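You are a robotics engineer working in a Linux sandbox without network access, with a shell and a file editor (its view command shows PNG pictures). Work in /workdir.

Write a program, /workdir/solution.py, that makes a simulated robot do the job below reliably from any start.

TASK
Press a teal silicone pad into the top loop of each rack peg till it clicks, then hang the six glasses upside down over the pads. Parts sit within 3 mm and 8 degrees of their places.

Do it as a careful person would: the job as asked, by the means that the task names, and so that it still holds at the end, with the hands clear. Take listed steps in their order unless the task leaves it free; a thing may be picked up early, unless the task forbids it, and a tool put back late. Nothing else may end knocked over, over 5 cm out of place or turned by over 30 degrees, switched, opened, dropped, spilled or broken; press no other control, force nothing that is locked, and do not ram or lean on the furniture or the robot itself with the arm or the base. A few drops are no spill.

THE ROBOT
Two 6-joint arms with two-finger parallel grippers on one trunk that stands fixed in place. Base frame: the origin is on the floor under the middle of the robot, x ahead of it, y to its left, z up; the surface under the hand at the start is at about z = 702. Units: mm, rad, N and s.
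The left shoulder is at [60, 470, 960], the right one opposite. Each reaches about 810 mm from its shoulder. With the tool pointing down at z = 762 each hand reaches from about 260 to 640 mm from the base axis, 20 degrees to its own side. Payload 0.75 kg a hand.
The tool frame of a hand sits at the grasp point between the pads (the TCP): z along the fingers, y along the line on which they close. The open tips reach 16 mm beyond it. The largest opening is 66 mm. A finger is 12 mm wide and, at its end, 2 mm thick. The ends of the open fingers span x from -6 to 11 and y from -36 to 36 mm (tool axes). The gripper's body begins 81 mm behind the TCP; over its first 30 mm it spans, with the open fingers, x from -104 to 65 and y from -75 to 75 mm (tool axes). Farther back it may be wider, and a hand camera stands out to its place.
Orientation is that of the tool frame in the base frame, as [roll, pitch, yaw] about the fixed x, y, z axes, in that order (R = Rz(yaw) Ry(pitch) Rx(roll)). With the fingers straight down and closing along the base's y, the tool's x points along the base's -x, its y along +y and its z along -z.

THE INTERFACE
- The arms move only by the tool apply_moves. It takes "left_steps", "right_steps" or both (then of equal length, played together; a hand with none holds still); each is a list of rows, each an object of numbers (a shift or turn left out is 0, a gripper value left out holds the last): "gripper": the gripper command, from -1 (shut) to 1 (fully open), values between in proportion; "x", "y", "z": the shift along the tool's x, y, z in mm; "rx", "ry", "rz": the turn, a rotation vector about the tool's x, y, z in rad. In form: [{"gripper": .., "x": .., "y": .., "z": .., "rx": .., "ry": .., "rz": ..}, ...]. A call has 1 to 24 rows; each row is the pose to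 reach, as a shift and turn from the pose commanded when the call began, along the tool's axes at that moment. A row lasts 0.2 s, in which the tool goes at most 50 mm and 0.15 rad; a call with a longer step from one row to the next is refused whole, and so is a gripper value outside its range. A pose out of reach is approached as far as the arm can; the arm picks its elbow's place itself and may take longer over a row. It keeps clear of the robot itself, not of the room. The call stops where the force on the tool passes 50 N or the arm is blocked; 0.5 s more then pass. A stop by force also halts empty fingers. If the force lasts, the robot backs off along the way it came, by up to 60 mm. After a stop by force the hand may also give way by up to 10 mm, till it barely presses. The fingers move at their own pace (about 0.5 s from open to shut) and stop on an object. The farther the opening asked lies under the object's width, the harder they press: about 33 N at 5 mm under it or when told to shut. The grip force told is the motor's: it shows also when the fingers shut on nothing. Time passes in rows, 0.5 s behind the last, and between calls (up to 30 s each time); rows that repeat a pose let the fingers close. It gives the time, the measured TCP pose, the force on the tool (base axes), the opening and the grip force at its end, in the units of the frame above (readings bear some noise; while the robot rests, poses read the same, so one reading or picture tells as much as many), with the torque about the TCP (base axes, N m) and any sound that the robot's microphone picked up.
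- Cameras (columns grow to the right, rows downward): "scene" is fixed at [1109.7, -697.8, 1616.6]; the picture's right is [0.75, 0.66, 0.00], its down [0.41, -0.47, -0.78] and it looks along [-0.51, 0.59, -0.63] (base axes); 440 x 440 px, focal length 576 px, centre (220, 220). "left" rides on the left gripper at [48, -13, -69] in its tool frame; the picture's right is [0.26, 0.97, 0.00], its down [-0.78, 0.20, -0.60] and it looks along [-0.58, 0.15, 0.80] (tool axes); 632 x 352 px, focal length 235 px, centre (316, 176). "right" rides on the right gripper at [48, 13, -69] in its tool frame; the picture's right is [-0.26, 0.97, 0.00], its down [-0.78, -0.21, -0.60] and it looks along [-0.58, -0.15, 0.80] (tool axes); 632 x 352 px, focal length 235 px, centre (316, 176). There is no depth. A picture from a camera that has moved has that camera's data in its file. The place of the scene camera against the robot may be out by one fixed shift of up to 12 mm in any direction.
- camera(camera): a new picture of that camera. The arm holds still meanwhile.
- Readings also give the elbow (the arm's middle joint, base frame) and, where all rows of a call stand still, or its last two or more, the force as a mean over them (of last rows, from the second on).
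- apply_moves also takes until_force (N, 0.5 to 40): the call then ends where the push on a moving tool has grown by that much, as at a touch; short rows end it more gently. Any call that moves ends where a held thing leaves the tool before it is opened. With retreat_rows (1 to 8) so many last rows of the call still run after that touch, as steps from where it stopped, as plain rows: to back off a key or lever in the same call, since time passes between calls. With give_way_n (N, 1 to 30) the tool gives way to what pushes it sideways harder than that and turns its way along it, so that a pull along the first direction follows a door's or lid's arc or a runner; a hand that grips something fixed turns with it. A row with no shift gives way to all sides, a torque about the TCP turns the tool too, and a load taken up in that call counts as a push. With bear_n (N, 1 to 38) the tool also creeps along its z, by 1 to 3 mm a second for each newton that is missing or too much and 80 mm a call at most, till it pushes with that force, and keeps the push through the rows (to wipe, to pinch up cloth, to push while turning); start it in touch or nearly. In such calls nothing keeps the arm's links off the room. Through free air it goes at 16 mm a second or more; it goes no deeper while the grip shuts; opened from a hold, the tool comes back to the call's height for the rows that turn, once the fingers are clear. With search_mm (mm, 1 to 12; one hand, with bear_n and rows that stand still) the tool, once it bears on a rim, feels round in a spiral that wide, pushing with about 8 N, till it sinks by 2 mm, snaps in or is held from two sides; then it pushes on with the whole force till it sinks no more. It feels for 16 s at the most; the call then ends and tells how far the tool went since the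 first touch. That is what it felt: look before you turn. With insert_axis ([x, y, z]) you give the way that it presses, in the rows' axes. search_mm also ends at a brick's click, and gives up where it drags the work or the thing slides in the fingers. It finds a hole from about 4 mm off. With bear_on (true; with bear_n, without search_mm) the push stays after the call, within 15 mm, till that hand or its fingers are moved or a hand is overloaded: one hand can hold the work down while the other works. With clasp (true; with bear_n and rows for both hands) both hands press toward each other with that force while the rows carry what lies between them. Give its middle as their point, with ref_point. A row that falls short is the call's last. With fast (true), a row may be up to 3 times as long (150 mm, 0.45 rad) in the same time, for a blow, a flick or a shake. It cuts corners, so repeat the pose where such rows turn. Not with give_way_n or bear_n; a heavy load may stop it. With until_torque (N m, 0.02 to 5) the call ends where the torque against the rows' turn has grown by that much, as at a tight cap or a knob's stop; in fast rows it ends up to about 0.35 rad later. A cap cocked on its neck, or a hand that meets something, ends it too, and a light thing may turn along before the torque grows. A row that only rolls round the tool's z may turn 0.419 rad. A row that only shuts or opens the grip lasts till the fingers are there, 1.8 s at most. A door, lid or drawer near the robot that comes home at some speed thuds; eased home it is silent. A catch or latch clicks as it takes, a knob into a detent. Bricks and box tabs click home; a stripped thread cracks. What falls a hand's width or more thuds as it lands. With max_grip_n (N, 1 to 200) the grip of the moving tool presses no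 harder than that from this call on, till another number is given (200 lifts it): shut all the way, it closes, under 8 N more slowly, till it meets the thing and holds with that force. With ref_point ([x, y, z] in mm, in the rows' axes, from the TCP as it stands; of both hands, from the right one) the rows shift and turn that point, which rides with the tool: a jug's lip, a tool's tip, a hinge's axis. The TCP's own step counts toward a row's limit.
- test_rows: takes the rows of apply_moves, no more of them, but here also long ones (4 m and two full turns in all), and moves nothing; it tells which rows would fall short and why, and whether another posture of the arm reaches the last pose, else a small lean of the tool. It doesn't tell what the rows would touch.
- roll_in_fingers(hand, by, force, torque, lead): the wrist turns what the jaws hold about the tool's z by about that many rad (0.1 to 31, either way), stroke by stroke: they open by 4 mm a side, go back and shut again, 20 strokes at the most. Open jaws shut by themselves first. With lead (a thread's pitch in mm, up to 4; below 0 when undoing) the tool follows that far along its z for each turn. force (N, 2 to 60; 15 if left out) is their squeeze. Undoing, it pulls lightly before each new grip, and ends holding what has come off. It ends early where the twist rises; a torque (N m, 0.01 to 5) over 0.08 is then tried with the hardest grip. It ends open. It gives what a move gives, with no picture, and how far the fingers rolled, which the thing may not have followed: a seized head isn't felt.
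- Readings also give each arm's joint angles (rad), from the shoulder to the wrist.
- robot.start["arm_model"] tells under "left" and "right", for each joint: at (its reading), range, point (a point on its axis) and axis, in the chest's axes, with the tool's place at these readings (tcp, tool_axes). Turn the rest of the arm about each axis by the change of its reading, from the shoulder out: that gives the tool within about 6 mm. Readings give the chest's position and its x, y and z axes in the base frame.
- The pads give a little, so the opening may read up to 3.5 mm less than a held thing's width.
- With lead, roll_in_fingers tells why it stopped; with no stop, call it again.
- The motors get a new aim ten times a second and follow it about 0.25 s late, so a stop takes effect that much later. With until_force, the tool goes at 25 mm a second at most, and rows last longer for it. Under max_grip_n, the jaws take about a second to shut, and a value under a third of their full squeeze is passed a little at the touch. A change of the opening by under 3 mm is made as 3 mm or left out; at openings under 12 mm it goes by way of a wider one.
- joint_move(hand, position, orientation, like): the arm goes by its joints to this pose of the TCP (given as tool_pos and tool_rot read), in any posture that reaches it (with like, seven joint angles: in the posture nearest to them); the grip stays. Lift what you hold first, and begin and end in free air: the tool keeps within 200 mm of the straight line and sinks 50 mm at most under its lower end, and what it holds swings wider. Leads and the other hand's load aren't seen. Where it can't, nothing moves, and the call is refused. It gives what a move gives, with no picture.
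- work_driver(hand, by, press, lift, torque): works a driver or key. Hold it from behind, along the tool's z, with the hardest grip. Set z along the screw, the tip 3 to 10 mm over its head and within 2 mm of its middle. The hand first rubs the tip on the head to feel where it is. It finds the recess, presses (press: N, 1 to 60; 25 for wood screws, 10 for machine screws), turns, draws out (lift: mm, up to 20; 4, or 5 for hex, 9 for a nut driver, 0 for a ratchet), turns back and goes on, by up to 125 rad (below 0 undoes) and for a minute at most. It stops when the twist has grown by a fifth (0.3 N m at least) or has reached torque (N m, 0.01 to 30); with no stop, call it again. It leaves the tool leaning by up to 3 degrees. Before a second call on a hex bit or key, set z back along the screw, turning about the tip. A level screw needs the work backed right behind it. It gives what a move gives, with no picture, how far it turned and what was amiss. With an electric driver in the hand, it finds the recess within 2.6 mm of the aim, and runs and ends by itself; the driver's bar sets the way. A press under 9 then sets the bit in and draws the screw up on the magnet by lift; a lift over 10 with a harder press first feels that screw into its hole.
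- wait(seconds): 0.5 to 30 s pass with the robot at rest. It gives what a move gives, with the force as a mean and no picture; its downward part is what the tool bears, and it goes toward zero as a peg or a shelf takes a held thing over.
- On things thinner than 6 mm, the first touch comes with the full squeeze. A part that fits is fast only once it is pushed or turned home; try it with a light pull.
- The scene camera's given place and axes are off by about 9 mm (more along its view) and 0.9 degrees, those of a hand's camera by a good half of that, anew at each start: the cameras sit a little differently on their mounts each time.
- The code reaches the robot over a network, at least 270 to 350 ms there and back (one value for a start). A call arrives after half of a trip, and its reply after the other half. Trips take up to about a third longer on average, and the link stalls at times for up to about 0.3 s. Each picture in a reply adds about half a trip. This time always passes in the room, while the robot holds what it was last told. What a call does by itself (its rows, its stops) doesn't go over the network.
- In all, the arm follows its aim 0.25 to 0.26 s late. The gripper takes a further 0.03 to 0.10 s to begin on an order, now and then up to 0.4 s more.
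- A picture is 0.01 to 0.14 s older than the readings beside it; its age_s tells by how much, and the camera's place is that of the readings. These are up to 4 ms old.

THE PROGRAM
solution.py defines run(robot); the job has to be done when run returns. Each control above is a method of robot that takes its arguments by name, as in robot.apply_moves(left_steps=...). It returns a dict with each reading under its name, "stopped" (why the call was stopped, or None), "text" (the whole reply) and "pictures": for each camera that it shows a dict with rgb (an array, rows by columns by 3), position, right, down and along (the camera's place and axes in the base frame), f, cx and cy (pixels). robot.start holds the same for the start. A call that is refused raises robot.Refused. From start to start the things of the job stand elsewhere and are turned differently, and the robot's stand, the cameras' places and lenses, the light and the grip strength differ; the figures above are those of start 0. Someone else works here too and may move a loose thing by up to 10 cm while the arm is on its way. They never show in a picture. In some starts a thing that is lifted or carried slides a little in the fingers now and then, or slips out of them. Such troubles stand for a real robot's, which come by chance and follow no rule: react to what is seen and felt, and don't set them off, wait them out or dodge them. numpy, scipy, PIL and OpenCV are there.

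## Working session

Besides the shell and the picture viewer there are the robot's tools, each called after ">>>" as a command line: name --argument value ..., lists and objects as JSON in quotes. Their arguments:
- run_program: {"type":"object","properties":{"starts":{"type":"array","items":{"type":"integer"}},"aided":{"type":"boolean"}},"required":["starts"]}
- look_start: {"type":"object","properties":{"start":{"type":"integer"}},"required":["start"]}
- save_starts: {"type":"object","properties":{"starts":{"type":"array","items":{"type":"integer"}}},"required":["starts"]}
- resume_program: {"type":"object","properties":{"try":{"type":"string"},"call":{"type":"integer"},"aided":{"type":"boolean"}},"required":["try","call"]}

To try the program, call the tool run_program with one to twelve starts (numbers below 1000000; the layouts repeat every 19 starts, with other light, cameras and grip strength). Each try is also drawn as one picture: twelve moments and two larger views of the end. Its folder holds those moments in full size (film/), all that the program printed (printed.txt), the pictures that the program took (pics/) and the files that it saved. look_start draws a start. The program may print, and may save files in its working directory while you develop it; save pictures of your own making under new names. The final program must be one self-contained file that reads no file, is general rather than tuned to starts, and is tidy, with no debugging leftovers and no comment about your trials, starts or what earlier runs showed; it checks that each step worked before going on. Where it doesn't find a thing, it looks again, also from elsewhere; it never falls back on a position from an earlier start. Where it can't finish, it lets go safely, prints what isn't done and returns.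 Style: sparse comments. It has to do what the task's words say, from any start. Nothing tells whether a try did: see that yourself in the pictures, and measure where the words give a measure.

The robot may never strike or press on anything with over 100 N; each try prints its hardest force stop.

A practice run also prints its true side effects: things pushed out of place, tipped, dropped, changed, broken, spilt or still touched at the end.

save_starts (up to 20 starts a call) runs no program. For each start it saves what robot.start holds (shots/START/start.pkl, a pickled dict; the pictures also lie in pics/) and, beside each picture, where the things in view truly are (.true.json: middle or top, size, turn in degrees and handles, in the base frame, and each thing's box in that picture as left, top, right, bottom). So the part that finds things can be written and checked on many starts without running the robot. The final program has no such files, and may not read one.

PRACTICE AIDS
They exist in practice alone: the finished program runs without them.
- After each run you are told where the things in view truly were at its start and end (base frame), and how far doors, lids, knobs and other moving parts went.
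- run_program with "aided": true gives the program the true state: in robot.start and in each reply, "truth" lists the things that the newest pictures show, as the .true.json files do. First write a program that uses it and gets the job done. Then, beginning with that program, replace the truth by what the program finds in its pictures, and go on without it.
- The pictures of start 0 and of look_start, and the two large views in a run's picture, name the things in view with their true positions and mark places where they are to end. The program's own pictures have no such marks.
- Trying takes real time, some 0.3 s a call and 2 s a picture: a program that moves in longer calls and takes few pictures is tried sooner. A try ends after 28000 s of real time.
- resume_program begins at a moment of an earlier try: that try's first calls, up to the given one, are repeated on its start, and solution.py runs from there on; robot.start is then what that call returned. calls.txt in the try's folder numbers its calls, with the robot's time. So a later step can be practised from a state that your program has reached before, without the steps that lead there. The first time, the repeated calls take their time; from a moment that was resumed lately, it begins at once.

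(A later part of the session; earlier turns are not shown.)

>>> run_program --starts '[0,1,2,3,4,17]' --aided true

```text
start 0: the program ran to its end; ended at 131 s after 94 calls; force stops 0; side effects: none; picture: runs/008_start0/film.png
truly, at the start (base frame, mm): embossed glass middle [382.0, 405.0, 754.0], turned -75.0 degrees; embossed glass middle [507.0, 433.0, 754.0], turned -70.0 degrees; embossed glass middle [414.0, 233.0, 754.0], turned -18.0 degrees; embossed glass middle [552.0, 224.0, 754.0], turned 31.0 degrees; embossed glass middle [694.0, 382.0, 754.0], turned 76.0 degrees; embossed glass middle [756.0, 221.0, 754.0], turned -162.0 degrees; silicone pad middle [433.0, -37.0, 709.0], turned 77.0 degrees; silicone pad middle [472.0, -287.0, 709.0], turned -97.0 degrees; silicone pad middle [320.0, -17.0, 709.0], turned -104.0 degrees; silicone pad middle [406.0, -137.0, 709.0], turned 27.0 degrees; silicone pad middle [473.0, -222.0, 709.0], turned 86.0 degrees; silicone pad middle [531.0, -302.0, 709.0], turned -85.0 degrees; glass rack middle [574.0, 17.0, 816.0], turned -85.0 degrees; drip tray middle [574.0, 17.0, 709.0], turned -85.0 degrees; folded paper middle [580.0, -283.0, 707.0], its own corners [[577.0, -220.0, 714.0], [576.0, -346.0, 702.0], [583.0, -346.0, 702.0], [583.0, -220.0, 714.0]], 100% lying open
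truly, at the end (base frame, mm): embossed glass middle [382.0, 405.0, 754.0], turned -75.0 degrees; embossed glass middle [507.0, 433.0, 754.0], turned -70.0 degrees; embossed glass middle [414.0, 233.0, 754.0], turned -18.0 degrees; embossed glass middle [552.0, 224.0, 754.0], turned 31.0 degrees; embossed glass middle [694.0, 382.0, 754.0], turned 76.0 degrees; embossed glass middle [756.0, 221.0, 754.0], turned -162.0 degrees; silicone pad middle [433.0, -37.0, 709.0], turned 77.0 degrees; silicone pad middle [472.0, -287.0, 709.0], turned -97.0 degrees; silicone pad middle [320.0, -17.0, 709.0], turned -104.0 degrees; silicone pad middle [406.0, -137.0, 709.0], turned 27.0 degrees; silicone pad middle [473.0, -222.0, 709.0], turned 86.0 degrees; silicone pad middle [531.0, -302.0, 709.0], turned -85.0 degrees; crisp box middle [517.0, -528.0, 724.0], turned -106.0 degrees
truly, parts that move: tea box flap turns from 0 (shut) to 160 (open) degrees: 147.8 at the start, 147.8 to 147.8 on the way, 147.8 at the end
0 0.0
 right t 86.2 pos [ 479.3  -27.1 1070.9] err [-0.446 -5.058  0.009] [-0.045  0.365 -0.329] q [ 0.923  0.443  1.107 -0.44   0.923 -1.778] F [-7.4, -9.8, -4.0] w 66.0 0.1
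 right t 89.2 pos [ 410.3   25.9 1041.4] err [ 1.01  -0.667  4.573] [ 0.643  0.027 -0.567] q [ 1.114  0.445  1.239 -0.689  0.843 -2.649] F [0.0, 2.2, 1.9] w 66.0 0.1
 right t 92.9 pos [ 552.9 -127.5 1041.8] err [ -1.746  -1.155 -14.46 ] [-0.997  1.346  0.287] q [ 0.529  0.417  1.215  0.321  0.85  -2.286] F [2.1, 1.2, -3.2] w 66.0 0.0
 right t 94.8 pos [ 466.4 -180.7 1033.7] err [ 3.439  1.253 -5.252] [0.225 0.217 0.243] q [ 0.571  0.161  1.536  0.147  0.956 -1.997] F [8.2, 4.8, 1.6] w 66.0 0.0
 right t 97.6 pos [ 453.5  -42.4 1060.4] err [-3.721 -0.355  1.524] [0.278 0.554 0.006] q [ 0.997  0.632  0.744 -0.518  1.471 -2.14 ] F [-8.6, -12.9, -6.3] w 66.0 0.0
 right t 103.1 pos [ 382.   -33.9 1070.3] err [ 3.329 -0.348 -6.854] [-0.77   0.303  0.224] q [ 1.03   0.501  0.86  -0.26   1.52   0.644] F [8.1, 13.6, 5.0] w 66.0 0.0
 right t 105.7 pos [ 512.8  -14.6 1001.2] err [-1.492 -0.663 -0.332] [-0.568  0.226  0.4  ] q [0.761 0.798 0.6   0.091 1.274 1.094] F [-13.2, -12.2, -4.8] w 66.0 0.1
 right t 107.8 pos [ 477.7   -7.7 1039.4] err [  1.561   2.46  -11.61 ] [-0.957  0.578  0.631] q [0.745 0.627 0.826 0.312 1.168 1.456] F [12.6, 12.9, 3.9] w 66.0 0.1
 right t 109.7 pos [ 460.  -101.9 1090.3] err [ 1.613  3.556 -4.47 ] [0.034 1.    0.275] q [0.665 0.243 1.285 0.257 1.016 1.431] F [8.4, 6.5, 3.1] w 66.0 0.1
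 right t 111.5 pos [ 415.1 -144.3 1065.1] err [ 1.477  1.64  -3.243] [-0.385  0.335  0.276] q [0.555 0.024 1.726 0.651 0.833 1.299] F [7.9, 5.4, 2.2] w 66.0 0.1
 right t 114.4 pos [ 428.7 -118.2 1048.4] err [ 1.224 -2.297  6.565] [ 0.533 -0.197 -0.22 ] q [ 0.562  0.068  1.857  1.124  0.595 -0.101] F [1.0, -0.3, 3.0] w 66.0 0.0
 right t 117.3 pos [ 495.7  -68.7 1015.3] err [-2.251 -4.398 -0.875] [ 0.224  0.6   -0.101] q [ 0.78   0.335  1.485 -0.225  0.503  2.042] F [-5.8, -6.9, -1.4] w 66.0 0.1
 right t 119.3 pos [ 334.6  -61.7 1021.9] err [ 1.327  0.805 -4.373] [-0.068  0.036 -0.052] q [ 1.075  0.103  1.702 -0.347  0.777  2.084] F [4.3, 7.5, 0.7] w 66.0 0.1
 right t 122.9 pos [ 470.9  -60.5 1081. ] err [-5.461 -1.166 -1.219] [-0.508  0.202  0.485] q [0.757 0.25  1.396 0.127 0.653 2.889] F [-7.7, -6.9, -3.8] w 66.0 0.1
 right t 126.2 pos [ 483.1   -4.9 1010.9] err [ 0.539 -2.668  1.216] [ 0.193  0.575 -0.711] q [ 0.932  0.721  0.737 -0.339  1.239  2.22 ] F [-9.5, -13.2, -4.7] w 66.0 0.0

start 1: the program ran to its end; ended at 133 s after 95 calls; force stops 0; side effects: none; picture: runs/008_start1/film.png
truly, at the start (base frame, mm): embossed glass middle [371.0, 392.0, 764.0], turned 136.0 degrees; embossed glass middle [561.0, 312.0, 764.0], turned 93.0 degrees; embossed glass middle [418.0, 177.0, 764.0], turned 144.0 degrees; embossed glass middle [552.0, 142.0, 764.0], turned 24.0 degrees; embossed glass middle [695.0, 306.0, 764.0], turned 107.0 degrees; embossed glass middle [699.0, 152.0, 764.0], turned 84.0 degrees; silicone pad middle [366.0, -76.0, 720.0], turned -110.0 degrees; silicone pad middle [368.0, -395.0, 720.0], turned 88.0 degrees; silicone pad middle [212.0, -242.0, 720.0], turned -22.0 degrees; silicone pad middle [454.0,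 -246.0, 720.0], turned 103.0 degrees; silicone pad middle [386.0, -332.0, 720.0], turned -69.0 degrees; silicone pad middle [396.0, -205.0, 720.0], turned -6.0 degrees; glass rack middle [546.0, -65.0, 826.0], turned -91.0 degrees; drip tray middle [546.0, -65.0, 720.0], turned -91.0 degrees; folded paper middle [516.0, -364.0, 717.0], its own corners [[521.0, -301.0, 725.0], [505.0, -426.0, 712.0], [512.0, -427.0, 712.0], [526.0, -301.0, 725.0]], 100% lying open; folded paper middle [618.0, -305.0, 719.0], its own corners [[554.0, -357.0, 720.0], [652.0, -313.0, 712.0], [620.0, -271.0, 712.0], [551.0, -353.0, 720.0]], 100% lying open
truly, at the end (base frame, mm): embossed glass middle [371.0, 392.0, 764.0], turned 136.0 degrees; embossed glass middle [561.0, 312.0, 764.0], turned 93.0 degrees; embossed glass middle [418.0, 177.0, 764.0], turned 144.0 degrees; embossed glass middle [552.0, 142.0, 764.0], turned 24.0 degrees; embossed glass middle [695.0, 306.0, 764.0], turned 107.0 degrees; embossed glass middle [699.0, 152.0, 764.0], turned 84.0 degrees; silicone pad middle [366.0, -76.0, 720.0], turned -110.0 degrees; silicone pad middle [368.0, -395.0, 720.0], turned 88.0 degrees; silicone pad middle [212.0, -242.0, 720.0], turned -22.0 degrees; silicone pad middle [454.0, -246.0, 720.0], turned 103.0 degrees; silicone pad middle [386.0, -332.0, 720.0], turned -69.0 degrees; silicone pad middle [396.0, -205.0, 720.0], turned -6.0 degrees; crisp box middle [425.0, -600.0, 736.0], turned -112.0 degrees; tea box flap middle [743.0, -377.0, 1001.0], turned to 127.9 degrees (shut 0.0, open 160.0); folded paper middle [565.0, -569.0, 716.0], its own corners [[536.0, -611.0, 712.0], [588.0, -565.0, 712.0], [562.0, -545.0, 712.0], [532.0, -607.0, 712.0]], 100% lying open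; folded paper middle [578.0, -500.0, 720.0], its own corners [[522.0, -504.0, 719.0], [602.0, -511.0, 712.0], [601.0, -485.0, 721.0], [522.0, -499.0, 721.0]], 100% lying open
truly, parts that move: tea box flap turns from 0 (shut) to 160 (open) degrees: 127.9 at the start, 127.9 to 127.9 on the way, 127.9 at the end
9.1 pos [ 500.8 -177.2 1037.7] err [-3.143 -0.139  0.346] [-0.087  0.177  0.591] q [ 0.534  0.382  1.157  0.143  1.29  -0.14 ] F [-9.1, -5.8, -4.2] w 66.0 0.1
 right t 92.2 pos [ 485.7 -141.9 1041.3] err [-2.412  0.702 -0.966] [-0.163  0.177  0.677] q [0.534 0.436 1.082 0.346 1.351 1.019] F [-10.1, -5.0, -4.0] w 66.0 0.1
 right t 94.4 pos [ 432.6  -48.8 1004.7] err [-1.192  0.298 -0.664] [0.199 0.239 0.596] q [ 0.878  0.592  0.906 -0.087  1.41   1.772] F [-7.9, -10.4, -4.2] w 66.0 0.0
 right t 96.1 pos [ 390.   -54.4 1003.7] err [ 4.562 -0.166 -5.235] [-0.778  0.304  0.166] q [ 0.918  0.379  1.272 -0.049  1.159  1.805] F [7.2, 8.4, 1.4] w 66.0 0.2
 right t 98.6 pos [ 424.5 -132.1 1114.3] err [-0.424  3.646 -5.378] [-0.45   0.538  0.363] q [ 0.792 -0.003  1.585 -0.155  0.798  2.351] F [5.3, 5.6, 2.7] w 66.0 0.0
 right t 101.5 pos [ 506.3 -201.4 1026.8] err [-0.924  1.438  5.726] [ 0.205 -0.451  0.619] q [0.379 0.173 1.662 0.674 0.744 2.384] F [0.8, -0.5, 3.1] w 66.0 0.2
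 right t 105.8 pos [ 364.  -175.3 1039.9] err [ 2.231 -1.786 -1.752] [ 0.464  0.71  -0.721] q [ 0.757 -0.148  1.929  0.038  0.747  1.14 ] F [5.7, 4.7, 1.4] w 66.0 0.0
 right t 108.7 pos [ 375.9 -213.2  998.6] err [-2.687  2.105  5.63 ] [ 1.332 -0.268 -0.217] q [ 0.757 -0.105  1.984 -0.215  0.787  0.349] F [-0.6, 1.1, 3.0] w 66.0 0.0
 right t 111.8 pos [ 351.8 -216.4  996.7] err [ 1.908 -2.138 -0.99 ] [ 0.309  0.206 -0.662] q [ 0.761 -0.236  2.182 -0.169  0.559 -0.777] F [3.7, 5.2, 0.2] w 66.0 0.0
 right t 114.4 pos [ 490.4 -107.8 1031.1] err [-3.171  1.349  0.319] [ 0.401  0.331 -0.065] q [ 0.754  0.6    0.805 -0.154  1.496 -1.026] F [-11.5, -8.9, -5.2] w 66.0 0.0
 right t 116.7 pos [ 495.3  -84.9 1006.4] err [ 1.166 -0.739  4.574] [ 0.738  0.05  -0.908] q [ 0.803  0.611  0.892 -0.239  1.337 -1.494] F [0.6, 2.3, 3.3] w 66.0 0.1
 right t 119.3 pos [ 526.5  -64.7 1111.4] err [-3.683  2.448  0.791] [ 0.205  0.423 -0.058] q [ 0.796  0.661  0.525 -0.255  1.377 -2.278] F [-10.9, -10.4, -7.1] w 66.0 0.0
 right t 121.4 pos [ 502.1 -118.7 1062.1] err [ 2.556  4.845 -7.029] [-0.223  0.646 -0.409] q [ 0.717  0.651  0.609 -0.133  1.63  -2.667] F [10.3, 10.2, 4.5] w 66.0 0.1
 right t 124.1 pos [ 463.8 -203.  1051.1] err [ 1.097  1.687 -3.399] [-0.052  0.797  0.501] q [ 0.454  0.012  1.777  0.508  0.707 -2.714] F [6.7, 4.4, 1.2] w 66.0 0.1
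 right t 129.8 pos [ 544.8 -241.5 1072.6] err [-1.506  0.229 -0.981] [0.395 0.265 0.245] q [ 0.15   0.634  0.827  0.887  1.693 -0.152] F [-14.3, -1.4, -4.2] w 66.0 0.1

start 2: the program ran to its end; ended at 140 s after 96 calls; force stops 0; side effects: none; picture: runs/008_start2/film.png
truly, at the start (base frame, mm): embossed glass middle [259.0, 490.0, 761.0], turned 22.0 degrees; embossed glass middle [445.0, 540.0, 761.0], turned -26.0 degrees; embossed glass middle [372.0, 335.0, 761.0], turned 56.0 degrees; embossed glass middle [343.0, 184.0, 761.0], turned 13.0 degrees; embossed glass middle [528.0, 464.0, 761.0], turned 91.0 degrees; embossed glass middle [675.0, 288.0, 761.0], turned 121.0 degrees; silicone pad middle [417.0, -72.0, 717.0], turned 109.0 degrees; silicone pad middle [513.0, -118.0, 717.0], turned 129.0 degrees; silicone pad middle [334.0, 44.0, 717.0], turned 163.0 degrees; silicone pad middle [454.0, -173.0, 717.0], turned 102.0 degrees; silicone pad middle [593.0, -56.0, 717.0], turned -61.0 degrees; silicone pad middle [540.0, -197.0, 717.0], turned -145.0 degrees; glass rack middle [521.0, 138.0, 823.0], turned -72.0 degrees; drip tray middle [521.0, 138.0, 717.0], turned -72.0 degrees
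truly, at the end (base frame, mm): embossed glass middle [259.0, 490.0, 761.0], turned 22.0 degrees; embossed glass middle [445.0, 540.0, 761.0], turned -26.0 degrees; embossed glass middle [372.0, 335.0, 761.0], turned 56.0 degrees; embossed glass middle [343.0, 184.0, 761.0], turned 13.0 degrees; embossed glass middle [528.0, 464.0, 761.0], turned 91.0 degrees; embossed glass middle [675.0, 288.0, 761.0], turned 121.0 degrees; silicone pad middle [417.0, -72.0, 717.0], turned 109.0 degrees; silicone pad middle [513.0, -118.0, 717.0], turned 129.0 degrees; silicone pad middle [334.0, 44.0, 717.0], turned 163.0 degrees; silicone pad middle [454.0, -173.0, 717.0], turned 102.0 degrees; silicone pad middle [593.0, -56.0, 717.0], turned -61.0 degrees; silicone pad middle [540.0, -197.0, 717.0], turned -145.0 degrees; crisp box middle [583.0, -407.0, 733.0], turned -93.0 degrees
truly, parts that move: bottle flip cap turns from 0 (shut) to 150 (open) degrees: 128 at the start, 128 to 128 on the way, 128 at the end; tea box flap turns from 0 (shut) to 160 (open) degrees: 150.3 at the start, 150.3 to 150.3 on the way, 150.3 at the end
.2] w 65.6 0.1
 right t 97.6 pos [ 332.6   16.5 1010.8] err [ 2.039  0.766 -8.411] [-0.798  0.465 -0.088] q [ 1.164  0.438  1.196 -0.326  1.131  1.26 ] F [6.0, 11.6, 2.4] w 65.6 0.1
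 right t 99.5 pos [ 322.1   59.6 1034.8] err [ 1.483 -2.816  1.727] [-0.416 -0.469  0.108] q [ 1.164  0.656  0.714 -0.155  1.431  1.367] F [-4.8, -13.0, -4.2] w 65.6 0.0
 right t 102.4 pos [ 498.5  -81.  1086. ] err [ 1.871 -3.391 -0.721] [-0.202 -0.129 -0.227] q [0.496 0.684 0.641 0.733 1.531 1.497] F [0.0, -0.1, 1.0] w 65.6 0.0
 right t 104.5 pos [ 484.7    9.1 1029.2] err [-2.447 -1.256  1.395] [0.27  0.637 0.56 ] q [0.681 0.808 0.576 0.574 1.321 2.117] F [-11.0, -9.5, -3.5] w 65.6 0.1
 right t 106.5 pos [ 407.    44.  1025.8] err [  1.067   2.048 -11.038] [-0.548  1.057  0.307] q [0.913 0.613 0.878 0.222 1.133 2.231] F [9.6, 11.4, 3.2] w 65.6 0.1
 right t 109.8 pos [ 536.6  -31.4 1028.6] err [-0.423  0.555  4.195] [ 0.16  -0.52   0.324] q [0.539 0.682 0.934 0.878 1.023 2.62 ] F [-3.6, -2.4, 1.8] w 65.6 0.0
 right t 111.8 pos [ 461.7   28.6 1032.4] err [  2.074   2.196 -11.376] [-0.5    1.433 -0.218] q [0.763 0.517 1.19  0.698 0.703 2.475] F [10.3, 9.1, -0.3] w 65.6 0.0
 right t 115.3 pos [ 428.4    3.8 1024.2] err [  2.337  -1.291 -13.625] [-0.569  1.749 -0.719] q [0.817 0.457 1.19  0.361 0.901 1.33 ] F [4.7, 4.4, -1.7] w 65.6 0.0
 right t 117.9 pos [ 425.    52.4 1051.6] err [ 2.071 -3.125  0.164] [-0.059  0.572 -0.712] q [0.819 0.749 0.599 0.489 1.297 0.698] F [-9.8, -12.1, -4.2] w 65.6 0.1
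 right t 120.5 pos [ 360.1   43.4 1058.5] err [  2.086   2.122 -10.366] [-0.439  0.927 -0.649] q [0.972 0.698 0.569 0.208 1.517 0.278] F [9.0, 13.5, 5.0] w 65.6 0.0
 right t 122.6 pos [ 470.9  -38.1 1058.3] err [  3.521   0.473 -12.147] [-0.571  1.449 -0.455] q [0.757 0.625 0.71  0.162 1.391 0.049] F [11.9, 12.0, 4.5] w 65.6 0.1
 right t 125.0 pos [ 411.   -34.9 1040.7] err [ 0.843  0.557 -8.384] [-0.386  1.175 -0.466] q [ 0.939  0.466  1.026 -0.136  1.283 -0.248] F [7.3, 11.3, 3.0] w 65.6 0.0
 right t 127.2 pos [431.  -13.2 989. ] err [ 2.564 -0.668 -7.738] [-0.769  0.904 -0.301] q [ 0.956  0.382  1.466 -0.363  0.59   0.07 ] F [6.6, 8.6, 0.2] w 65.6 0.1
 right t 131.1 pos [ 461.3  -62.6 1045.7] err [-1.144  2.724 -7.137] [-0.3    1.042  0.174] q [ 0.792  0.216  1.599  0.007  0.412 -2.086] F [6.0, 8.1, 1.0] w 65.6 0.1
 right t 132.8 pos [ 507.3  -27.1 1032.7] err [-4.516 -3.939 -1.762] [-0.106  0.529 -0.084] q [ 0.737  0.414  1.365  0.333  0.438 -2.332] F [-6.5, -4.7, -1.6] w 65.6 0.1

start 3: the program ran to its end; ended at 137 s after 97 calls; force stops 0; side effects: none; picture: runs/008_start3/film.png
truly, at the start (base frame, mm): embossed glass middle [355.0, 323.0, 755.0], turned -19.0 degrees; embossed glass middle [603.0, 403.0, 755.0], turned -156.0 degrees; embossed glass middle [367.0, 165.0, 755.0], turned -87.0 degrees; embossed glass middle [492.0, 158.0, 755.0], turned 27.0 degrees; embossed glass middle [661.0, 269.0, 755.0], turned -168.0 degrees; embossed glass middle [624.0, 114.0, 755.0], turned 72.0 degrees; silicone pad middle [382.0, 63.0, 711.0], turned 65.0 degrees; silicone pad middle [562.0, -302.0, 711.0], turned 155.0 degrees; silicone pad middle [264.0, -343.0, 711.0], turned 178.0 degrees; silicone pad middle [495.0,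 -355.0, 711.0], turned -74.0 degrees; silicone pad middle [421.0, -299.0, 711.0], turned 113.0 degrees; silicone pad middle [405.0, -118.0, 711.0], turned 130.0 degrees; glass rack middle [560.0, -97.0, 817.0], turned -82.0 degrees; drip tray middle [560.0, -97.0, 710.0], turned -82.0 degrees
truly, at the end (base frame, mm): embossed glass middle [355.0, 323.0, 755.0], turned -19.0 degrees; embossed glass middle [603.0, 403.0, 755.0], turned -156.0 degrees; embossed glass middle [367.0, 165.0, 755.0], turned -87.0 degrees; embossed glass middle [492.0, 158.0, 755.0], turned 27.0 degrees; embossed glass middle [661.0, 269.0, 755.0], turned -168.0 degrees; embossed glass middle [624.0, 114.0, 755.0], turned 72.0 degrees; silicone pad middle [382.0, 63.0, 711.0], turned 65.0 degrees; silicone pad middle [562.0, -302.0, 711.0], turned 155.0 degrees; silicone pad middle [264.0, -343.0, 711.0], turned 178.0 degrees; silicone pad middle [495.0, -355.0, 711.0], turned -74.0 degrees; silicone pad middle [421.0, -299.0, 711.0], turned 113.0 degrees; silicone pad middle [405.0, -118.0, 711.0], turned 130.0 degrees; crisp box middle [526.0, -645.0, 740.0], turned -103.0 degrees
truly, parts that move: tea box flap turns from 0 (shut) to 160 (open) degrees: 131 at the start, 131 to 131 on the way, 131 at the end
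3.1, 4.5, 1.7] w 65.5 0.1
 right t 90.5 pos [ 368.6 -261.8 1018. ] err [-2.944 -4.311 -2.298] [ 0.232  0.177 -0.364] q [ 0.572 -0.328  2.204  0.07   0.581 -0.848] F [-5.2, -2.3, -2.0] w 65.5 0.1
 right t 94.1 pos [ 364.9 -290.6 1048.7] err [-0.198  1.339  0.268] [ 0.162 -0.279  0.658] q [ 0.129 -0.382  2.34   1.213  0.834 -0.651] F [5.1, 2.2, 0.1] w 65.5 0.0
 right t 96.7 pos [ 518.6 -213.5 1068.9] err [-0.617 -3.516 -0.092] [0.517 0.126 0.12 ] q [0.304 0.248 1.393 0.656 1.082 0.784] F [-8.2, -3.6, -3.4] w 65.5 0.0
 right t 98.7 pos [ 418.  -172.4  991.4] err [ 2.207  3.188 -3.08 ] [0.258 0.758 0.066] q [0.588 0.161 1.656 0.297 1.002 0.792] F [7.4, 4.0, 0.8] w 65.5 0.1
 right t 100.7 pos [ 472.6 -109.  1041.7] err [-2.666 -1.704 -0.221] [-0.036  0.33   0.352] q [ 0.737  0.34   1.244 -0.056  1.079  1.302] F [-7.3, -7.2, -2.8] w 65.5 0.0
 right t 103.2 pos [ 475.8  -91.6 1113.3] err [  3.724  -1.08  -13.919] [-0.892  1.082 -0.124] q [ 0.754  0.344  1.037 -0.047  1.175  1.915] F [3.0, 2.2, -2.2] w 65.5 0.0
 right t 105.4 pos [ 435.7 -113.5 1022.1] err [-0.542  1.765 -3.455] [-0.594  0.394  0.698] q [0.721 0.173 1.599 0.147 0.768 2.306] F [7.1, 6.0, 0.5] w 65.5 0.1
 right t 107.4 pos [ 521.8 -121.3  996.9] err [-5.03  -3.603 -0.866] [-0.026  0.014  0.768] q [0.555 0.438 1.281 0.344 0.915 2.517] F [-8.4, -5.1, -2.1] w 65.5 0.0
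 right t 109.4 pos [ 512.4 -253.9 1096.5] err [ 3.611  0.171 -8.564] [ 0.203  0.571 -0.413] q [0.209 0.202 1.365 0.674 1.222 2.33 ] F [9.3, 2.3, 2.9] w 65.5 0.1
 right t 111.6 pos [ 554.7 -164.1 1017.4] err [-1.993 -1.386  0.443] [0.439 0.274 0.039] q [0.347 0.63  0.929 0.656 1.356 2.758] F [-12.4, -4.9, -2.3] w 65.5 0.1
 right t 114.0 pos [ 577.2 -226.6 1091.6] err [  3.42    1.213 -16.078] [ 0.223  2.464 -0.3  ] q [0.26  0.602 0.693 0.538 1.529 2.07 ] F [-0.4, 0.9, -4.6] w 65.5 0.0
 right t 118.3 pos [ 480.7 -175.8 1030.6] err [ 2.751  1.08  -1.429] [ 0.436  0.248 -0.51 ] q [0.59  0.583 0.812 0.056 1.731 0.328] F [7.4, 4.5, 2.4] w 65.5 0.0
 right t 120.3 pos [ 362.1  -64.3 1054.8] err [ 2.12   4.809 -7.905] [-0.685  0.922  0.61 ] q [ 1.049  0.443  0.998 -0.304  1.583  0.702] F [5.8, 9.6, 3.1] w 65.5 0.2
 right t 123.5 pos [ 544.2 -220.5 1081.6] err [-1.997 -1.39   0.784] [ 0.04   0.452 -0.366] q [ 0.541  0.534  0.756 -0.18   1.588 -1.068] F [-12.1, -5.9, -6.0] w 65.5 0.1
 right t 128.8 pos [ 473.6 -139.8  985.6] err [ 2.59  -0.47  -6.627] [ 0.438  0.626 -0.997] q [ 0.894  0.257  1.772 -1.133  0.695 -2.246] F [5.2, 6.7, -1.4] w 65.5 0.0

start 4: the program ran to its end; ended at 139 s after 94 calls; force stops 0; side effects: none; picture: runs/008_start4/film.png
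truly, at the start (base frame, mm): embossed glass middle [339.0, 394.0, 750.0], turned -60.0 degrees; embossed glass middle [605.0, 467.0, 750.0], turned 13.0 degrees; embossed glass middle [403.0, 272.0, 750.0], turned 17.0 degrees; embossed glass middle [528.0, 153.0, 750.0], turned 37.0 degrees; embossed glass middle [530.0, 330.0, 750.0], turned 91.0 degrees; embossed glass middle [618.0, 228.0, 750.0], turned 114.0 degrees; silicone pad middle [541.0, -408.0, 706.0], turned 120.0 degrees; silicone pad middle [449.0, -84.0, 706.0], turned -94.0 degrees; silicone pad middle [425.0, -298.0, 706.0], turned -165.0 degrees; silicone pad middle [454.0, -168.0, 706.0], turned 59.0 degrees; silicone pad middle [658.0, -192.0, 706.0], turned -17.0 degrees; silicone pad middle [582.0, -270.0, 706.0], turned -53.0 degrees; glass rack middle [594.0, -22.0, 812.0], turned -74.0 degrees; drip tray middle [594.0, -22.0, 705.0], turned -74.0 degrees
truly, at the end (base frame, mm): embossed glass middle [339.0, 394.0, 750.0], turned -60.0 degrees; embossed glass middle [605.0, 467.0, 750.0], turned 13.0 degrees; embossed glass middle [403.0, 272.0, 750.0], turned 17.0 degrees; embossed glass middle [528.0, 153.0, 750.0], turned 37.0 degrees; embossed glass middle [530.0, 330.0, 750.0], turned 91.0 degrees; embossed glass middle [618.0, 228.0, 750.0], turned 114.0 degrees; silicone pad middle [541.0, -408.0, 706.0], turned 120.0 degrees; silicone pad middle [449.0, -84.0, 706.0], turned -94.0 degrees; silicone pad middle [425.0, -298.0, 706.0], turned -165.0 degrees; silicone pad middle [454.0, -168.0, 706.0], turned 59.0 degrees; silicone pad middle [658.0, -192.0, 706.0], turned -17.0 degrees; silicone pad middle [582.0, -270.0, 706.0], turned -53.0 degrees; crisp box middle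 [638.0, -569.0, 735.0], turned -95.0 degrees
truly, parts that move: bottle flip cap turns from 0 (shut) to 150 (open) degrees: 138.2 at the start, 138.2 to 138.2 on the way, 138.2 at the end
1
 right t 92.8 pos [ 394.5 -170.9 1062.5] err [-4.394 -0.63  -2.508] [-0.376  0.268  0.669] q [ 0.651 -0.159  1.962  0.351  0.545  1.89 ] F [-5.3, -3.7, -3.3] w 65.7 0.2
 right t 95.6 pos [ 506.7 -133.5 1026.5] err [-5.041  0.61  -2.437] [-0.34   0.286  0.743] q [0.602 0.244 1.546 0.218 0.607 2.81 ] F [-8.5, -4.7, -2.6] w 65.7 0.1
 right t 99.4 pos [ 383.   -75.4 1005.7] err [ 3.368 -0.029 -4.726] [-0.006  0.792 -0.641] q [ 1.009  0.15   1.733 -0.534  0.667  2.232] F [5.5, 7.4, 0.9] w 65.7 0.0
 right t 101.7 pos [ 347.7 -118.8 1068.4] err [-3.264  0.466 -8.791] [-0.952  0.6    0.044] q [ 1.007  0.068  1.531 -0.304  1.182  1.566] F [-1.0, -0.8, -4.5] w 65.7 0.1
 right t 104.2 pos [ 408.2  -35.9 1053.7] err [-4.513 -1.351 -2.476] [-0.071  0.426 -0.3  ] q [ 0.998  0.361  1.203 -0.332  1.1    0.862] F [-6.6, -8.6, -4.6] w 65.7 0.1
 right t 106.9 pos [ 466.   -92.  1083.8] err [-0.867 -1.397 -3.25 ] [-0.654  0.199  0.252] q [0.618 0.37  1.101 0.4   1.211 0.869] F [-8.8, -5.9, -5.0] w 65.7 0.1
 right t 108.8 pos [ 523.2 -143.  1009.1] err [-3.09   0.706 -0.761] [0.183 0.575 0.421] q [0.506 0.607 0.89  0.314 1.417 0.908] F [-13.1, -6.3, -4.4] w 65.7 0.0
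 right t 110.7 pos [ 540.2 -149.7  989.9] err [-0.532 -1.334  0.142] [-0.018 -0.144  0.035] q [0.375 0.763 0.77  0.656 1.531 0.937] F [-11.4, -5.1, -1.9] w 65.7 0.0
 right t 114.0 pos [ 606.8 -138.8  989.6] err [ 0.282 -3.091 -2.346] [0.314 0.718 0.171] q [0.424 0.782 0.71  0.424 1.22  2.321] F [-14.2, -6.4, -3.5] w 65.7 0.1
 right t 115.9 pos [ 570.1 -109.1 1040.7] err [  3.052  -0.601 -11.27 ] [-0.055  1.388 -0.655] q [0.506 0.562 0.974 0.415 1.014 2.142] F [12.9, 7.3, 3.2] w 65.7 0.0
 right t 122.0 pos [ 545.7 -227.6 1060.7] err [-1.941  1.583 -0.174] [ 0.371  0.639 -0.226] q [ 0.311  0.637  0.679  0.428  1.703 -1.021] F [-15.0, -4.7, -6.6] w 65.7 0.1
 right t 126.3 pos [ 527.1  -60.  1071.2] err [  2.305   1.231 -11.374] [-0.388  1.527 -0.534] q [ 0.805  0.527  0.932 -0.307  1.04  -2.089] F [11.3, 11.7, 4.8] w 65.7 0.1
 right t 128.4 pos [ 463.1  -36.2 1070.3] err [0.551 0.339 5.236] [0.484 0.136 0.301] q [ 1.028  0.534  0.965 -0.698  1.232 -2.014] F [0.4, -1.7, 3.0] w 65.7 0.0
 right t 131.3 pos [ 433.  -157.7 1076.4] err [-0.029  2.575 -3.055] [-0.217  0.667  0.016] q [ 0.698 -0.091  1.908 -0.01   0.365 -2.121] F [5.6, 6.3, 0.5] w 65.7 0.1
 right t 133.4 pos [ 511.3 -250.6 1023.5] err [-4.741  0.021 -1.766] [ 0.254  0.642 -0.137] q [ 0.372  0.091  1.747  0.34   0.642 -2.539] F [-8.9, -2.2, -2.4] w 65.7 0.1

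start 17: the program ran to its end; ended at 141 s after 96 calls; force stops 0; side effects: none; picture: runs/008_start17/film.png
truly, at the start (base frame, mm): embossed glass middle [369.0, 39.0, 763.0], turned 106.0 degrees; embossed glass middle [344.0, 448.0, 763.0], turned 0.0 degrees; embossed glass middle [403.0, 315.0, 763.0], turned 163.0 degrees; embossed glass middle [509.0, 199.0, 763.0], turned 33.0 degrees; embossed glass middle [706.0, 352.0, 763.0], turned 50.0 degrees; embossed glass middle [718.0, 195.0, 763.0], turned 98.0 degrees; silicone pad middle [380.0, -131.0, 720.0], turned 99.0 degrees; silicone pad middle [488.0, -194.0, 720.0], turned 101.0 degrees; silicone pad middle [353.0, -373.0, 720.0], turned 4.0 degrees; silicone pad middle [601.0, -157.0, 720.0], turned -21.0 degrees; silicone pad middle [534.0, -326.0, 720.0], turned -28.0 degrees; silicone pad middle [495.0, -270.0, 720.0], turned -51.0 degrees; glass rack middle [554.0, 20.0, 824.0], turned -75.0 degrees; drip tray middle [554.0, 20.0, 720.0], turned -75.0 degrees
truly, at the end (base frame, mm): embossed glass middle [369.0, 39.0, 763.0], turned 106.0 degrees; embossed glass middle [344.0, 448.0, 763.0], turned 0.0 degrees; embossed glass middle [403.0, 315.0, 763.0], turned 163.0 degrees; embossed glass middle [509.0, 199.0, 763.0], turned 33.0 degrees; embossed glass middle [706.0, 352.0, 763.0], turned 50.0 degrees; embossed glass middle [718.0, 195.0, 763.0], turned 98.0 degrees; silicone pad middle [380.0, -131.0, 720.0], turned 99.0 degrees; silicone pad middle [488.0, -194.0, 720.0], turned 101.0 degrees; silicone pad middle [353.0, -373.0, 720.0], turned 4.0 degrees; silicone pad middle [601.0, -157.0, 720.0], turned -21.0 degrees; silicone pad middle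 [534.0, -326.0, 720.0], turned -28.0 degrees; silicone pad middle [495.0, -270.0, 720.0], turned -51.0 degrees; crisp box middle [593.0, -527.0, 735.0], turned -96.0 degrees
 [ 468.6  -82.3 1095.6] err [-0.06  -2.413 -0.009] [0.011 0.034 0.351] q [ 0.73   0.609  0.578  0.082  1.627 -0.056] F [-10.2, -8.3, -7.3] w 65.8 0.0
 right t 95.4 pos [ 399.5  -41.8 1118. ] err [ 1.14   1.938 -8.425] [-0.375  0.552 -0.429] q [ 1.005  0.581  0.567 -0.295  1.695 -0.318] F [7.2, 11.6, 5.1] w 65.8 0.0
 right t 98.8 pos [ 376.6   -8.1 1054.4] err [-0.584 -0.253  5.724] [ 1.035 -0.096 -0.537] q [ 1.196  0.71   0.658 -0.684  1.672 -1.319] F [1.1, 0.3, 1.3] w 65.8 0.1
 right t 101.5 pos [ 578.8  -54.  1013.3] err [ 1.764 -4.052 -1.403] [ 0.12   0.533 -0.339] q [ 0.66   0.808  0.581  0.056  1.157 -2.044] F [-13.5, -9.8, -3.1] w 65.8 0.1
 right t 103.2 pos [ 534.8  -78.5 1030.9] err [  2.726   1.219 -11.445] [-0.597  1.023 -0.154] q [ 0.595  0.564  0.97   0.339  1.07  -2.142] F [11.2, 9.0, 2.2] w 65.8 0.1
 right t 105.1 pos [ 554.  -209.6 1010.7] err [  2.75    3.597 -13.965] [ 0.389  1.639 -0.644] q [ 0.37   0.55   0.988  0.332  1.361 -2.477] F [6.0, 1.5, -1.2] w 65.8 0.0
 right t 107.0 pos [ 572.1 -166.3 1045.7] err [-0.504 -3.263 -0.569] [ 0.204  0.7   -0.471] q [ 0.408  0.613  0.808  0.396  1.335 -2.567] F [-12.1, -5.6, -3.4] w 65.8 0.1
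 right t 110.1 pos [454.  -46.  983.9] err [ 1.06   0.742 -7.929] [-0.446  1.317 -0.543] q [ 0.857  0.361  1.494 -0.183  0.59  -2.756] F [6.9, 8.9, -0.8] w 65.8 0.1
 right t 115.1 pos [ 423.  -177.7 1020.2] err [-0.667  3.664 -4.512] [-0.125  0.089  0.599] q [ 0.489  0.061  1.78   0.609  0.869 -1.353] F [7.9, 3.5, 0.8] w 65.8 0.1
 right t 122.8 pos [ 529.6 -120.  1051. ] err [-0.23  -3.76  -0.223] [0.011 0.293 0.035] q [0.483 0.431 1.171 0.565 1.025 2.606] F [-9.6, -5.7, -3.3] w 65.8 0.0
 right t 125.4 pos [ 416.8   33.  1049.7] err [-4.067 -3.209  0.824] [-0.208  0.418  0.255] q [ 0.991  0.478  1.077 -0.145  0.908  2.779] F [-5.6, -9.0, -3.0] w 65.8 0.1
 right t 127.4 pos [ 410.1  -49.2 1081.8] err [-0.382  1.67  -3.979] [-0.764  0.327  0.425] q [ 0.885  0.187  1.429 -0.031  0.794  2.805] F [5.9, 7.2, 2.3] w 65.8 0.0
 right t 130.1 pos [ 396.7  -49.5 1104. ] err [-3.936 -0.944  0.854] [0.121 0.216 0.182] q [0.867 0.349 1.014 0.079 1.332 2.094] F [-6.3, -8.1, -4.7] w 65.8 0.0
 right t 133.8 pos [ 398.7   -2.  1070. ] err [ 0.43  -2.744  0.448] [ 0.011  0.307 -0.498] q [ 1.004  0.504  0.887 -0.18   1.311  0.846] F [-6.4, -11.5, -4.8] w 65.8 0.0
 right t 136.1 pos [ 385.2    4.7 1071.9] err [-2.11   0.777  1.083] [-0.253 -0.183  0.819] q [ 0.976  0.698  0.492 -0.014  1.656  1.26 ] F [-7.8, -10.8, -5.5] w 65.8 0.0
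```

```bash
cd /workdir && ls && cat kin.py dev.py solution.py
```

```text
__pycache__
ba0.py
ba1.py
ba2.py
ba3.py
dev.py
kin.py
mont.py
pics
runs
shots
solution.py
start0
t1.py
tab.py
tmp
tru.py
zoom.py
import numpy as np
from scipy.spatial.transform import Rotation as Rot
def Rx(a): c,s=np.cos(a),np.sin(a); return np.array([[1,0,0],[0,c,-s],[0,s,c]])
def Ry(a): c,s=np.cos(a),np.sin(a); return np.array([[c,0,s],[0,1,0],[-s,0,c]])
def Rz(a): c,s=np.cos(a),np.sin(a); return np.array([[c,-s,0],[s,c,0],[0,0,1]])
def unit(v): v=np.asarray(v,float); return v/np.linalg.norm(v)
def pose(R=np.eye(3),p=(0,0,0)):
    T=np.eye(4); T[:3,:3]=R; T[:3,3]=p; return T
def inv(T): return pose(T[:3,:3].T,-T[:3,:3].T@T[:3,3])
def app(T,P): return np.asarray(P,float)@T[:3,:3].T+T[:3,3]
def rv(R): return Rot.from_matrix(R).as_rotvec()
def rm(v): return Rot.from_rotvec(v).as_matrix()
SIGN={'left':-1,'right':1}
SH={'left':np.array([60,470,960.]),'right':np.array([60,-470,960.])}
L1=np.hypot(59.55,300); A1=np.arctan2(59.55,300); L2=300.; L3=199.7
LO=np.array([-3.05,-1.815,0.035,-3.05,-1.83,-3.05]); HI=np.array([3.05,1.22,3.1,3.05,2.199,3.05])
def fk(h,q,full=False):
    s=SIGN[h]; R=Rz(s*q[0])@Ry(q[1]); e=SH[h]+R@[59.55,0,300]
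    R=R@Ry(q[2]); w=e+R[:,2]*L2
    R=R@Rz(s*q[3])@Ry(q[4])@Rz(s*q[5]); T=pose(R,w+R[:,2]*L3)
    return (T,e,w) if full else T
def ik(h,T,flip=False):
    s=SIGN[h]; w=T[:3,3]-T[:3,2]*L3-SH[h]; r=np.hypot(w[0],w[1]); d=np.linalg.norm(w)
    c=(d*d-L1*L1-L2*L2)/(2*L1*L2)
    if abs(c)>1: return None
    b=np.arccos(c); az=np.arctan2(w[1],w[0])
    q1=np.arctan2(r,w[2])-np.arctan2(L2*np.sin(b),L1+L2*np.cos(b))-A1; q2=b+A1
    M=(Rz(az)@Ry(q1+q2)).T@T[:3,:3]
    k=-1 if flip else 1
    q4=k*np.arccos(np.clip(M[2,2],-1,1))
    q3=np.arctan2(k*M[1,2],k*M[0,2]); q5=np.arctan2(k*M[2,1],-k*M[2,0])
    return np.array([s*az,q1,q2,s*q3,q4,s*q5])
def qof(r,h): q=r[h+'_joint angles']; return np.array(q[:2]+q[3:])
def Tof(r,h): return pose(Rot.from_euler('xyz',r[h+'_tool_rot']).as_matrix(),r[h+'_tool_pos'])
def aim(az,el,roll=0):
    "tool z at azimuth az, el below the level; roll 0: tool x on the under side"
    return Rz(az)@Ry(np.pi/2+el)@Rz(roll)
def azim(h,p): return np.arctan2(p[1]-SH[h][1],p[0]-SH[h][0])
def camT(p): 
    R=np.array([p['right'],p['down'],p['along']],float).T; u,_,v=np.linalg.svd(R)
    return pose(u@v,p['position'])
from kin import *
import pickle
np.set_printoptions(precision=3,suppress=True,linewidth=160)
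D=np.pi/180
class Bot:
    def __init__(s,robot):
        s.r=robot; s.last=robot.start; s.cmd={h:Tof(robot.start,h) for h in SH}; s.log=[]
    def T(s,h): return Tof(s.last,h)
    def q(s,h): return qof(s.last,h)
    def rows(s,h,Ts,g=None):
        out=[]
        for T in Ts:
            d=inv(s.cmd[h])@T; v=rv(d[:3,:3]); row=dict(zip(('x','y','z','rx','ry','rz'),map(float,[*d[:3,3],*v])))
            if g is not None: row['gripper']=float(g)
            out.append(row)
        return out
    def play(s,h,Ts,g=None,**kw):
        for i in range(0,len(Ts),24):
            c=Ts[i:i+24]
            s.last=s.r.apply_moves(**{h+'_steps':s.rows(h,c,g)},**kw); s.cmd[h]=c[-1]
            if s.last['stopped']:
                print('STOP',s.last['stopped']); s.cmd[h]=s.T(h); break
        return s.last
    def line(s,h,T,g=None,step=40,turn=0.13,hold=0,**kw):
        A=s.cmd[h]; v=rv(A[:3,:3].T@T[:3,:3]); d=T[:3,3]-A[:3,3]
        n=max(1,int(np.ceil(max(np.linalg.norm(d)/step,np.linalg.norm(v)/turn))))
        return s.play(h,[pose(A[:3,:3]@rm(v*k/n),A[:3,3]+d*k/n) for k in range(1,n+1)]+[T]*hold,g,**kw)
    def show(s,h,tag=''):
        T=s.T(h);C=s.cmd[h]
        print(tag,h,'t',s.last['time'],'pos',T[:3,3],'err',T[:3,3]-C[:3,3],rv(T[:3,:3]@C[:3,:3].T)/D,'q',s.q(h),'F',s.last[h+'_force'],'w',s.last[h+'_width'],s.last[h+'_grip_force'])
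    def pic(s,c,tag=''):
        r=s.r.camera(camera=c); s.log.append((tag,c,r,s.last)); pickle.dump(s.log,open('log.pkl','wb')); return r
    def joint(s,h,T,g=None,flip=False,hold=0,q1=None):
        q0=min((ik(h,s.cmd[h],f) for f in (False,True)),key=lambda q:np.abs(q-s.q(h)).sum()) if ik(h,s.cmd[h]) is not None else s.q(h)
        if q1 is None: q1=ik(h,T,flip)
        assert q1 is not None,'unreachable'
        if (q1<LO).any() or (q1>HI).any(): print('LIMIT',q1)
        for n in range(1,200):
            Ts=[s.cmd[h]]+[fk(h,q0+(q1-q0)*k/n) for k in range(1,n+1)]
            if all(np.linalg.norm(a[:3,3]-b[:3,3])<47 and np.linalg.norm(rv(a[:3,:3].T@b[:3,:3]))<0.14 for a,b in zip(Ts,Ts[1:])): break
        return s.play(h,Ts[1:]+Ts[-1:]*hold,g)
def P(h,p,el,roll=0,daz=0): return pose(aim(azim(h,p)+daz*D,el*D,roll*D),p)
def _cam(s):
    R=np.array([[.256*s,.967,0],[-.7757,.2054*s,-.5968],[-.5768,.1528*s,.8025]]).T; u,_,v=np.linalg.svd(R)
    return pose(u@v,[48,-13.1*s,-70.4 if s>0 else -68.8])
CAM={'left':_cam(1),'right':_cam(-1)}
def view(h,c,t,qmin=.3):
    "tool pose with the camera at c that shows t above the finger tips"
    best=None; d=unit(np.subtract(t,c)); a=unit([.0,-.35,1])
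    for ro in np.arange(-180,180,5):
        z=d; x=unit(np.cross(z,[0.01,0.02,1])); A=np.c_[x,np.cross(z,x),z]@Rz(ro*D); B=np.c_[[1,0,0],np.cross(a,[1,0,0]),a]
        T=pose(A@B.T,c)@inv(CAM[h]); q=ik(h,T)
        if q is None or q[4]<qmin or (q<LO+.05).any() or (q>HI-.05).any(): continue
        cost=abs(q[3])*2+abs(q[5])*.5
        if best is None or cost<best[0]: best=(cost,T)
    return best[1]
def things(r,name=None):
    t=r['truth']; t=t['things'] if isinstance(t,dict) else t
    return [x for x in t if name is None or name in x['name']]
def brief(L): return [(x['name'][-5:],x['centre'],x.get('yaw'),x.get('tilt')) for x in L]
import sys,os; sys.path.insert(0,'/workdir')
from dev import *
import time
def run(robot):
    b=Bot(robot); rk=things(robot.start,'rack')[0]; c=np.array(rk['centre']); rng=np.random.default_rng(int(abs(c[0])))
    park={h:P(h,(380,-SIGN[h]*560,1100),80) for h in SH}
    for h in SH:
        b.joint(h,P(h,(330,-SIGN[h]*300,1000),115))
        for g in (1,.4,-.2,-.7):
            b.line(h,b.cmd[h],g=g,hold=2); b.pic(h,'finger')
        b.joint(h,park[h],g=1)
    for h in SH:
        Q=[]
        while len(Q)<18:
            q=rng.uniform([0,-.8,.5,-2.2,.35,-2.9],[1.4,1,2.4,2.2,1.9,2.9])
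            if len(Q)<8: q[3]*=.2
            T,e,w=fk(h,q,True); C=T@CAM[h]; v=app(inv(C),c)
            pts=app(T,[[0,0,16],[65,0,-80],[-104,0,-100],[0,75,-90],[0,-75,-90],[0,0,-200]])
            if pts[:,2].min()<975 or pts[:,0].min()<230 or v[2]<180 or v[2]>400 or abs(v[0]/v[2])>.3 or not -.5<v[1]/v[2]<-.1: continue
            Q.append(q)
        q=b.q(h)
        while Q:
            Q.sort(key=lambda x:np.abs(x-q).sum()); n=Q.pop(0)
            if min(app(fk(h,q+(n-q)*t),[[0,0,16],[65,0,-80],[-104,0,-100],[0,75,-90],[0,-75,-90]])[:,2].min() for t in np.linspace(0,1,20))<965: continue
            q=n; b.joint(h,None,q1=q); b.show(h); b.pic(h,('view',q))
        b.joint(h,park[h])
```

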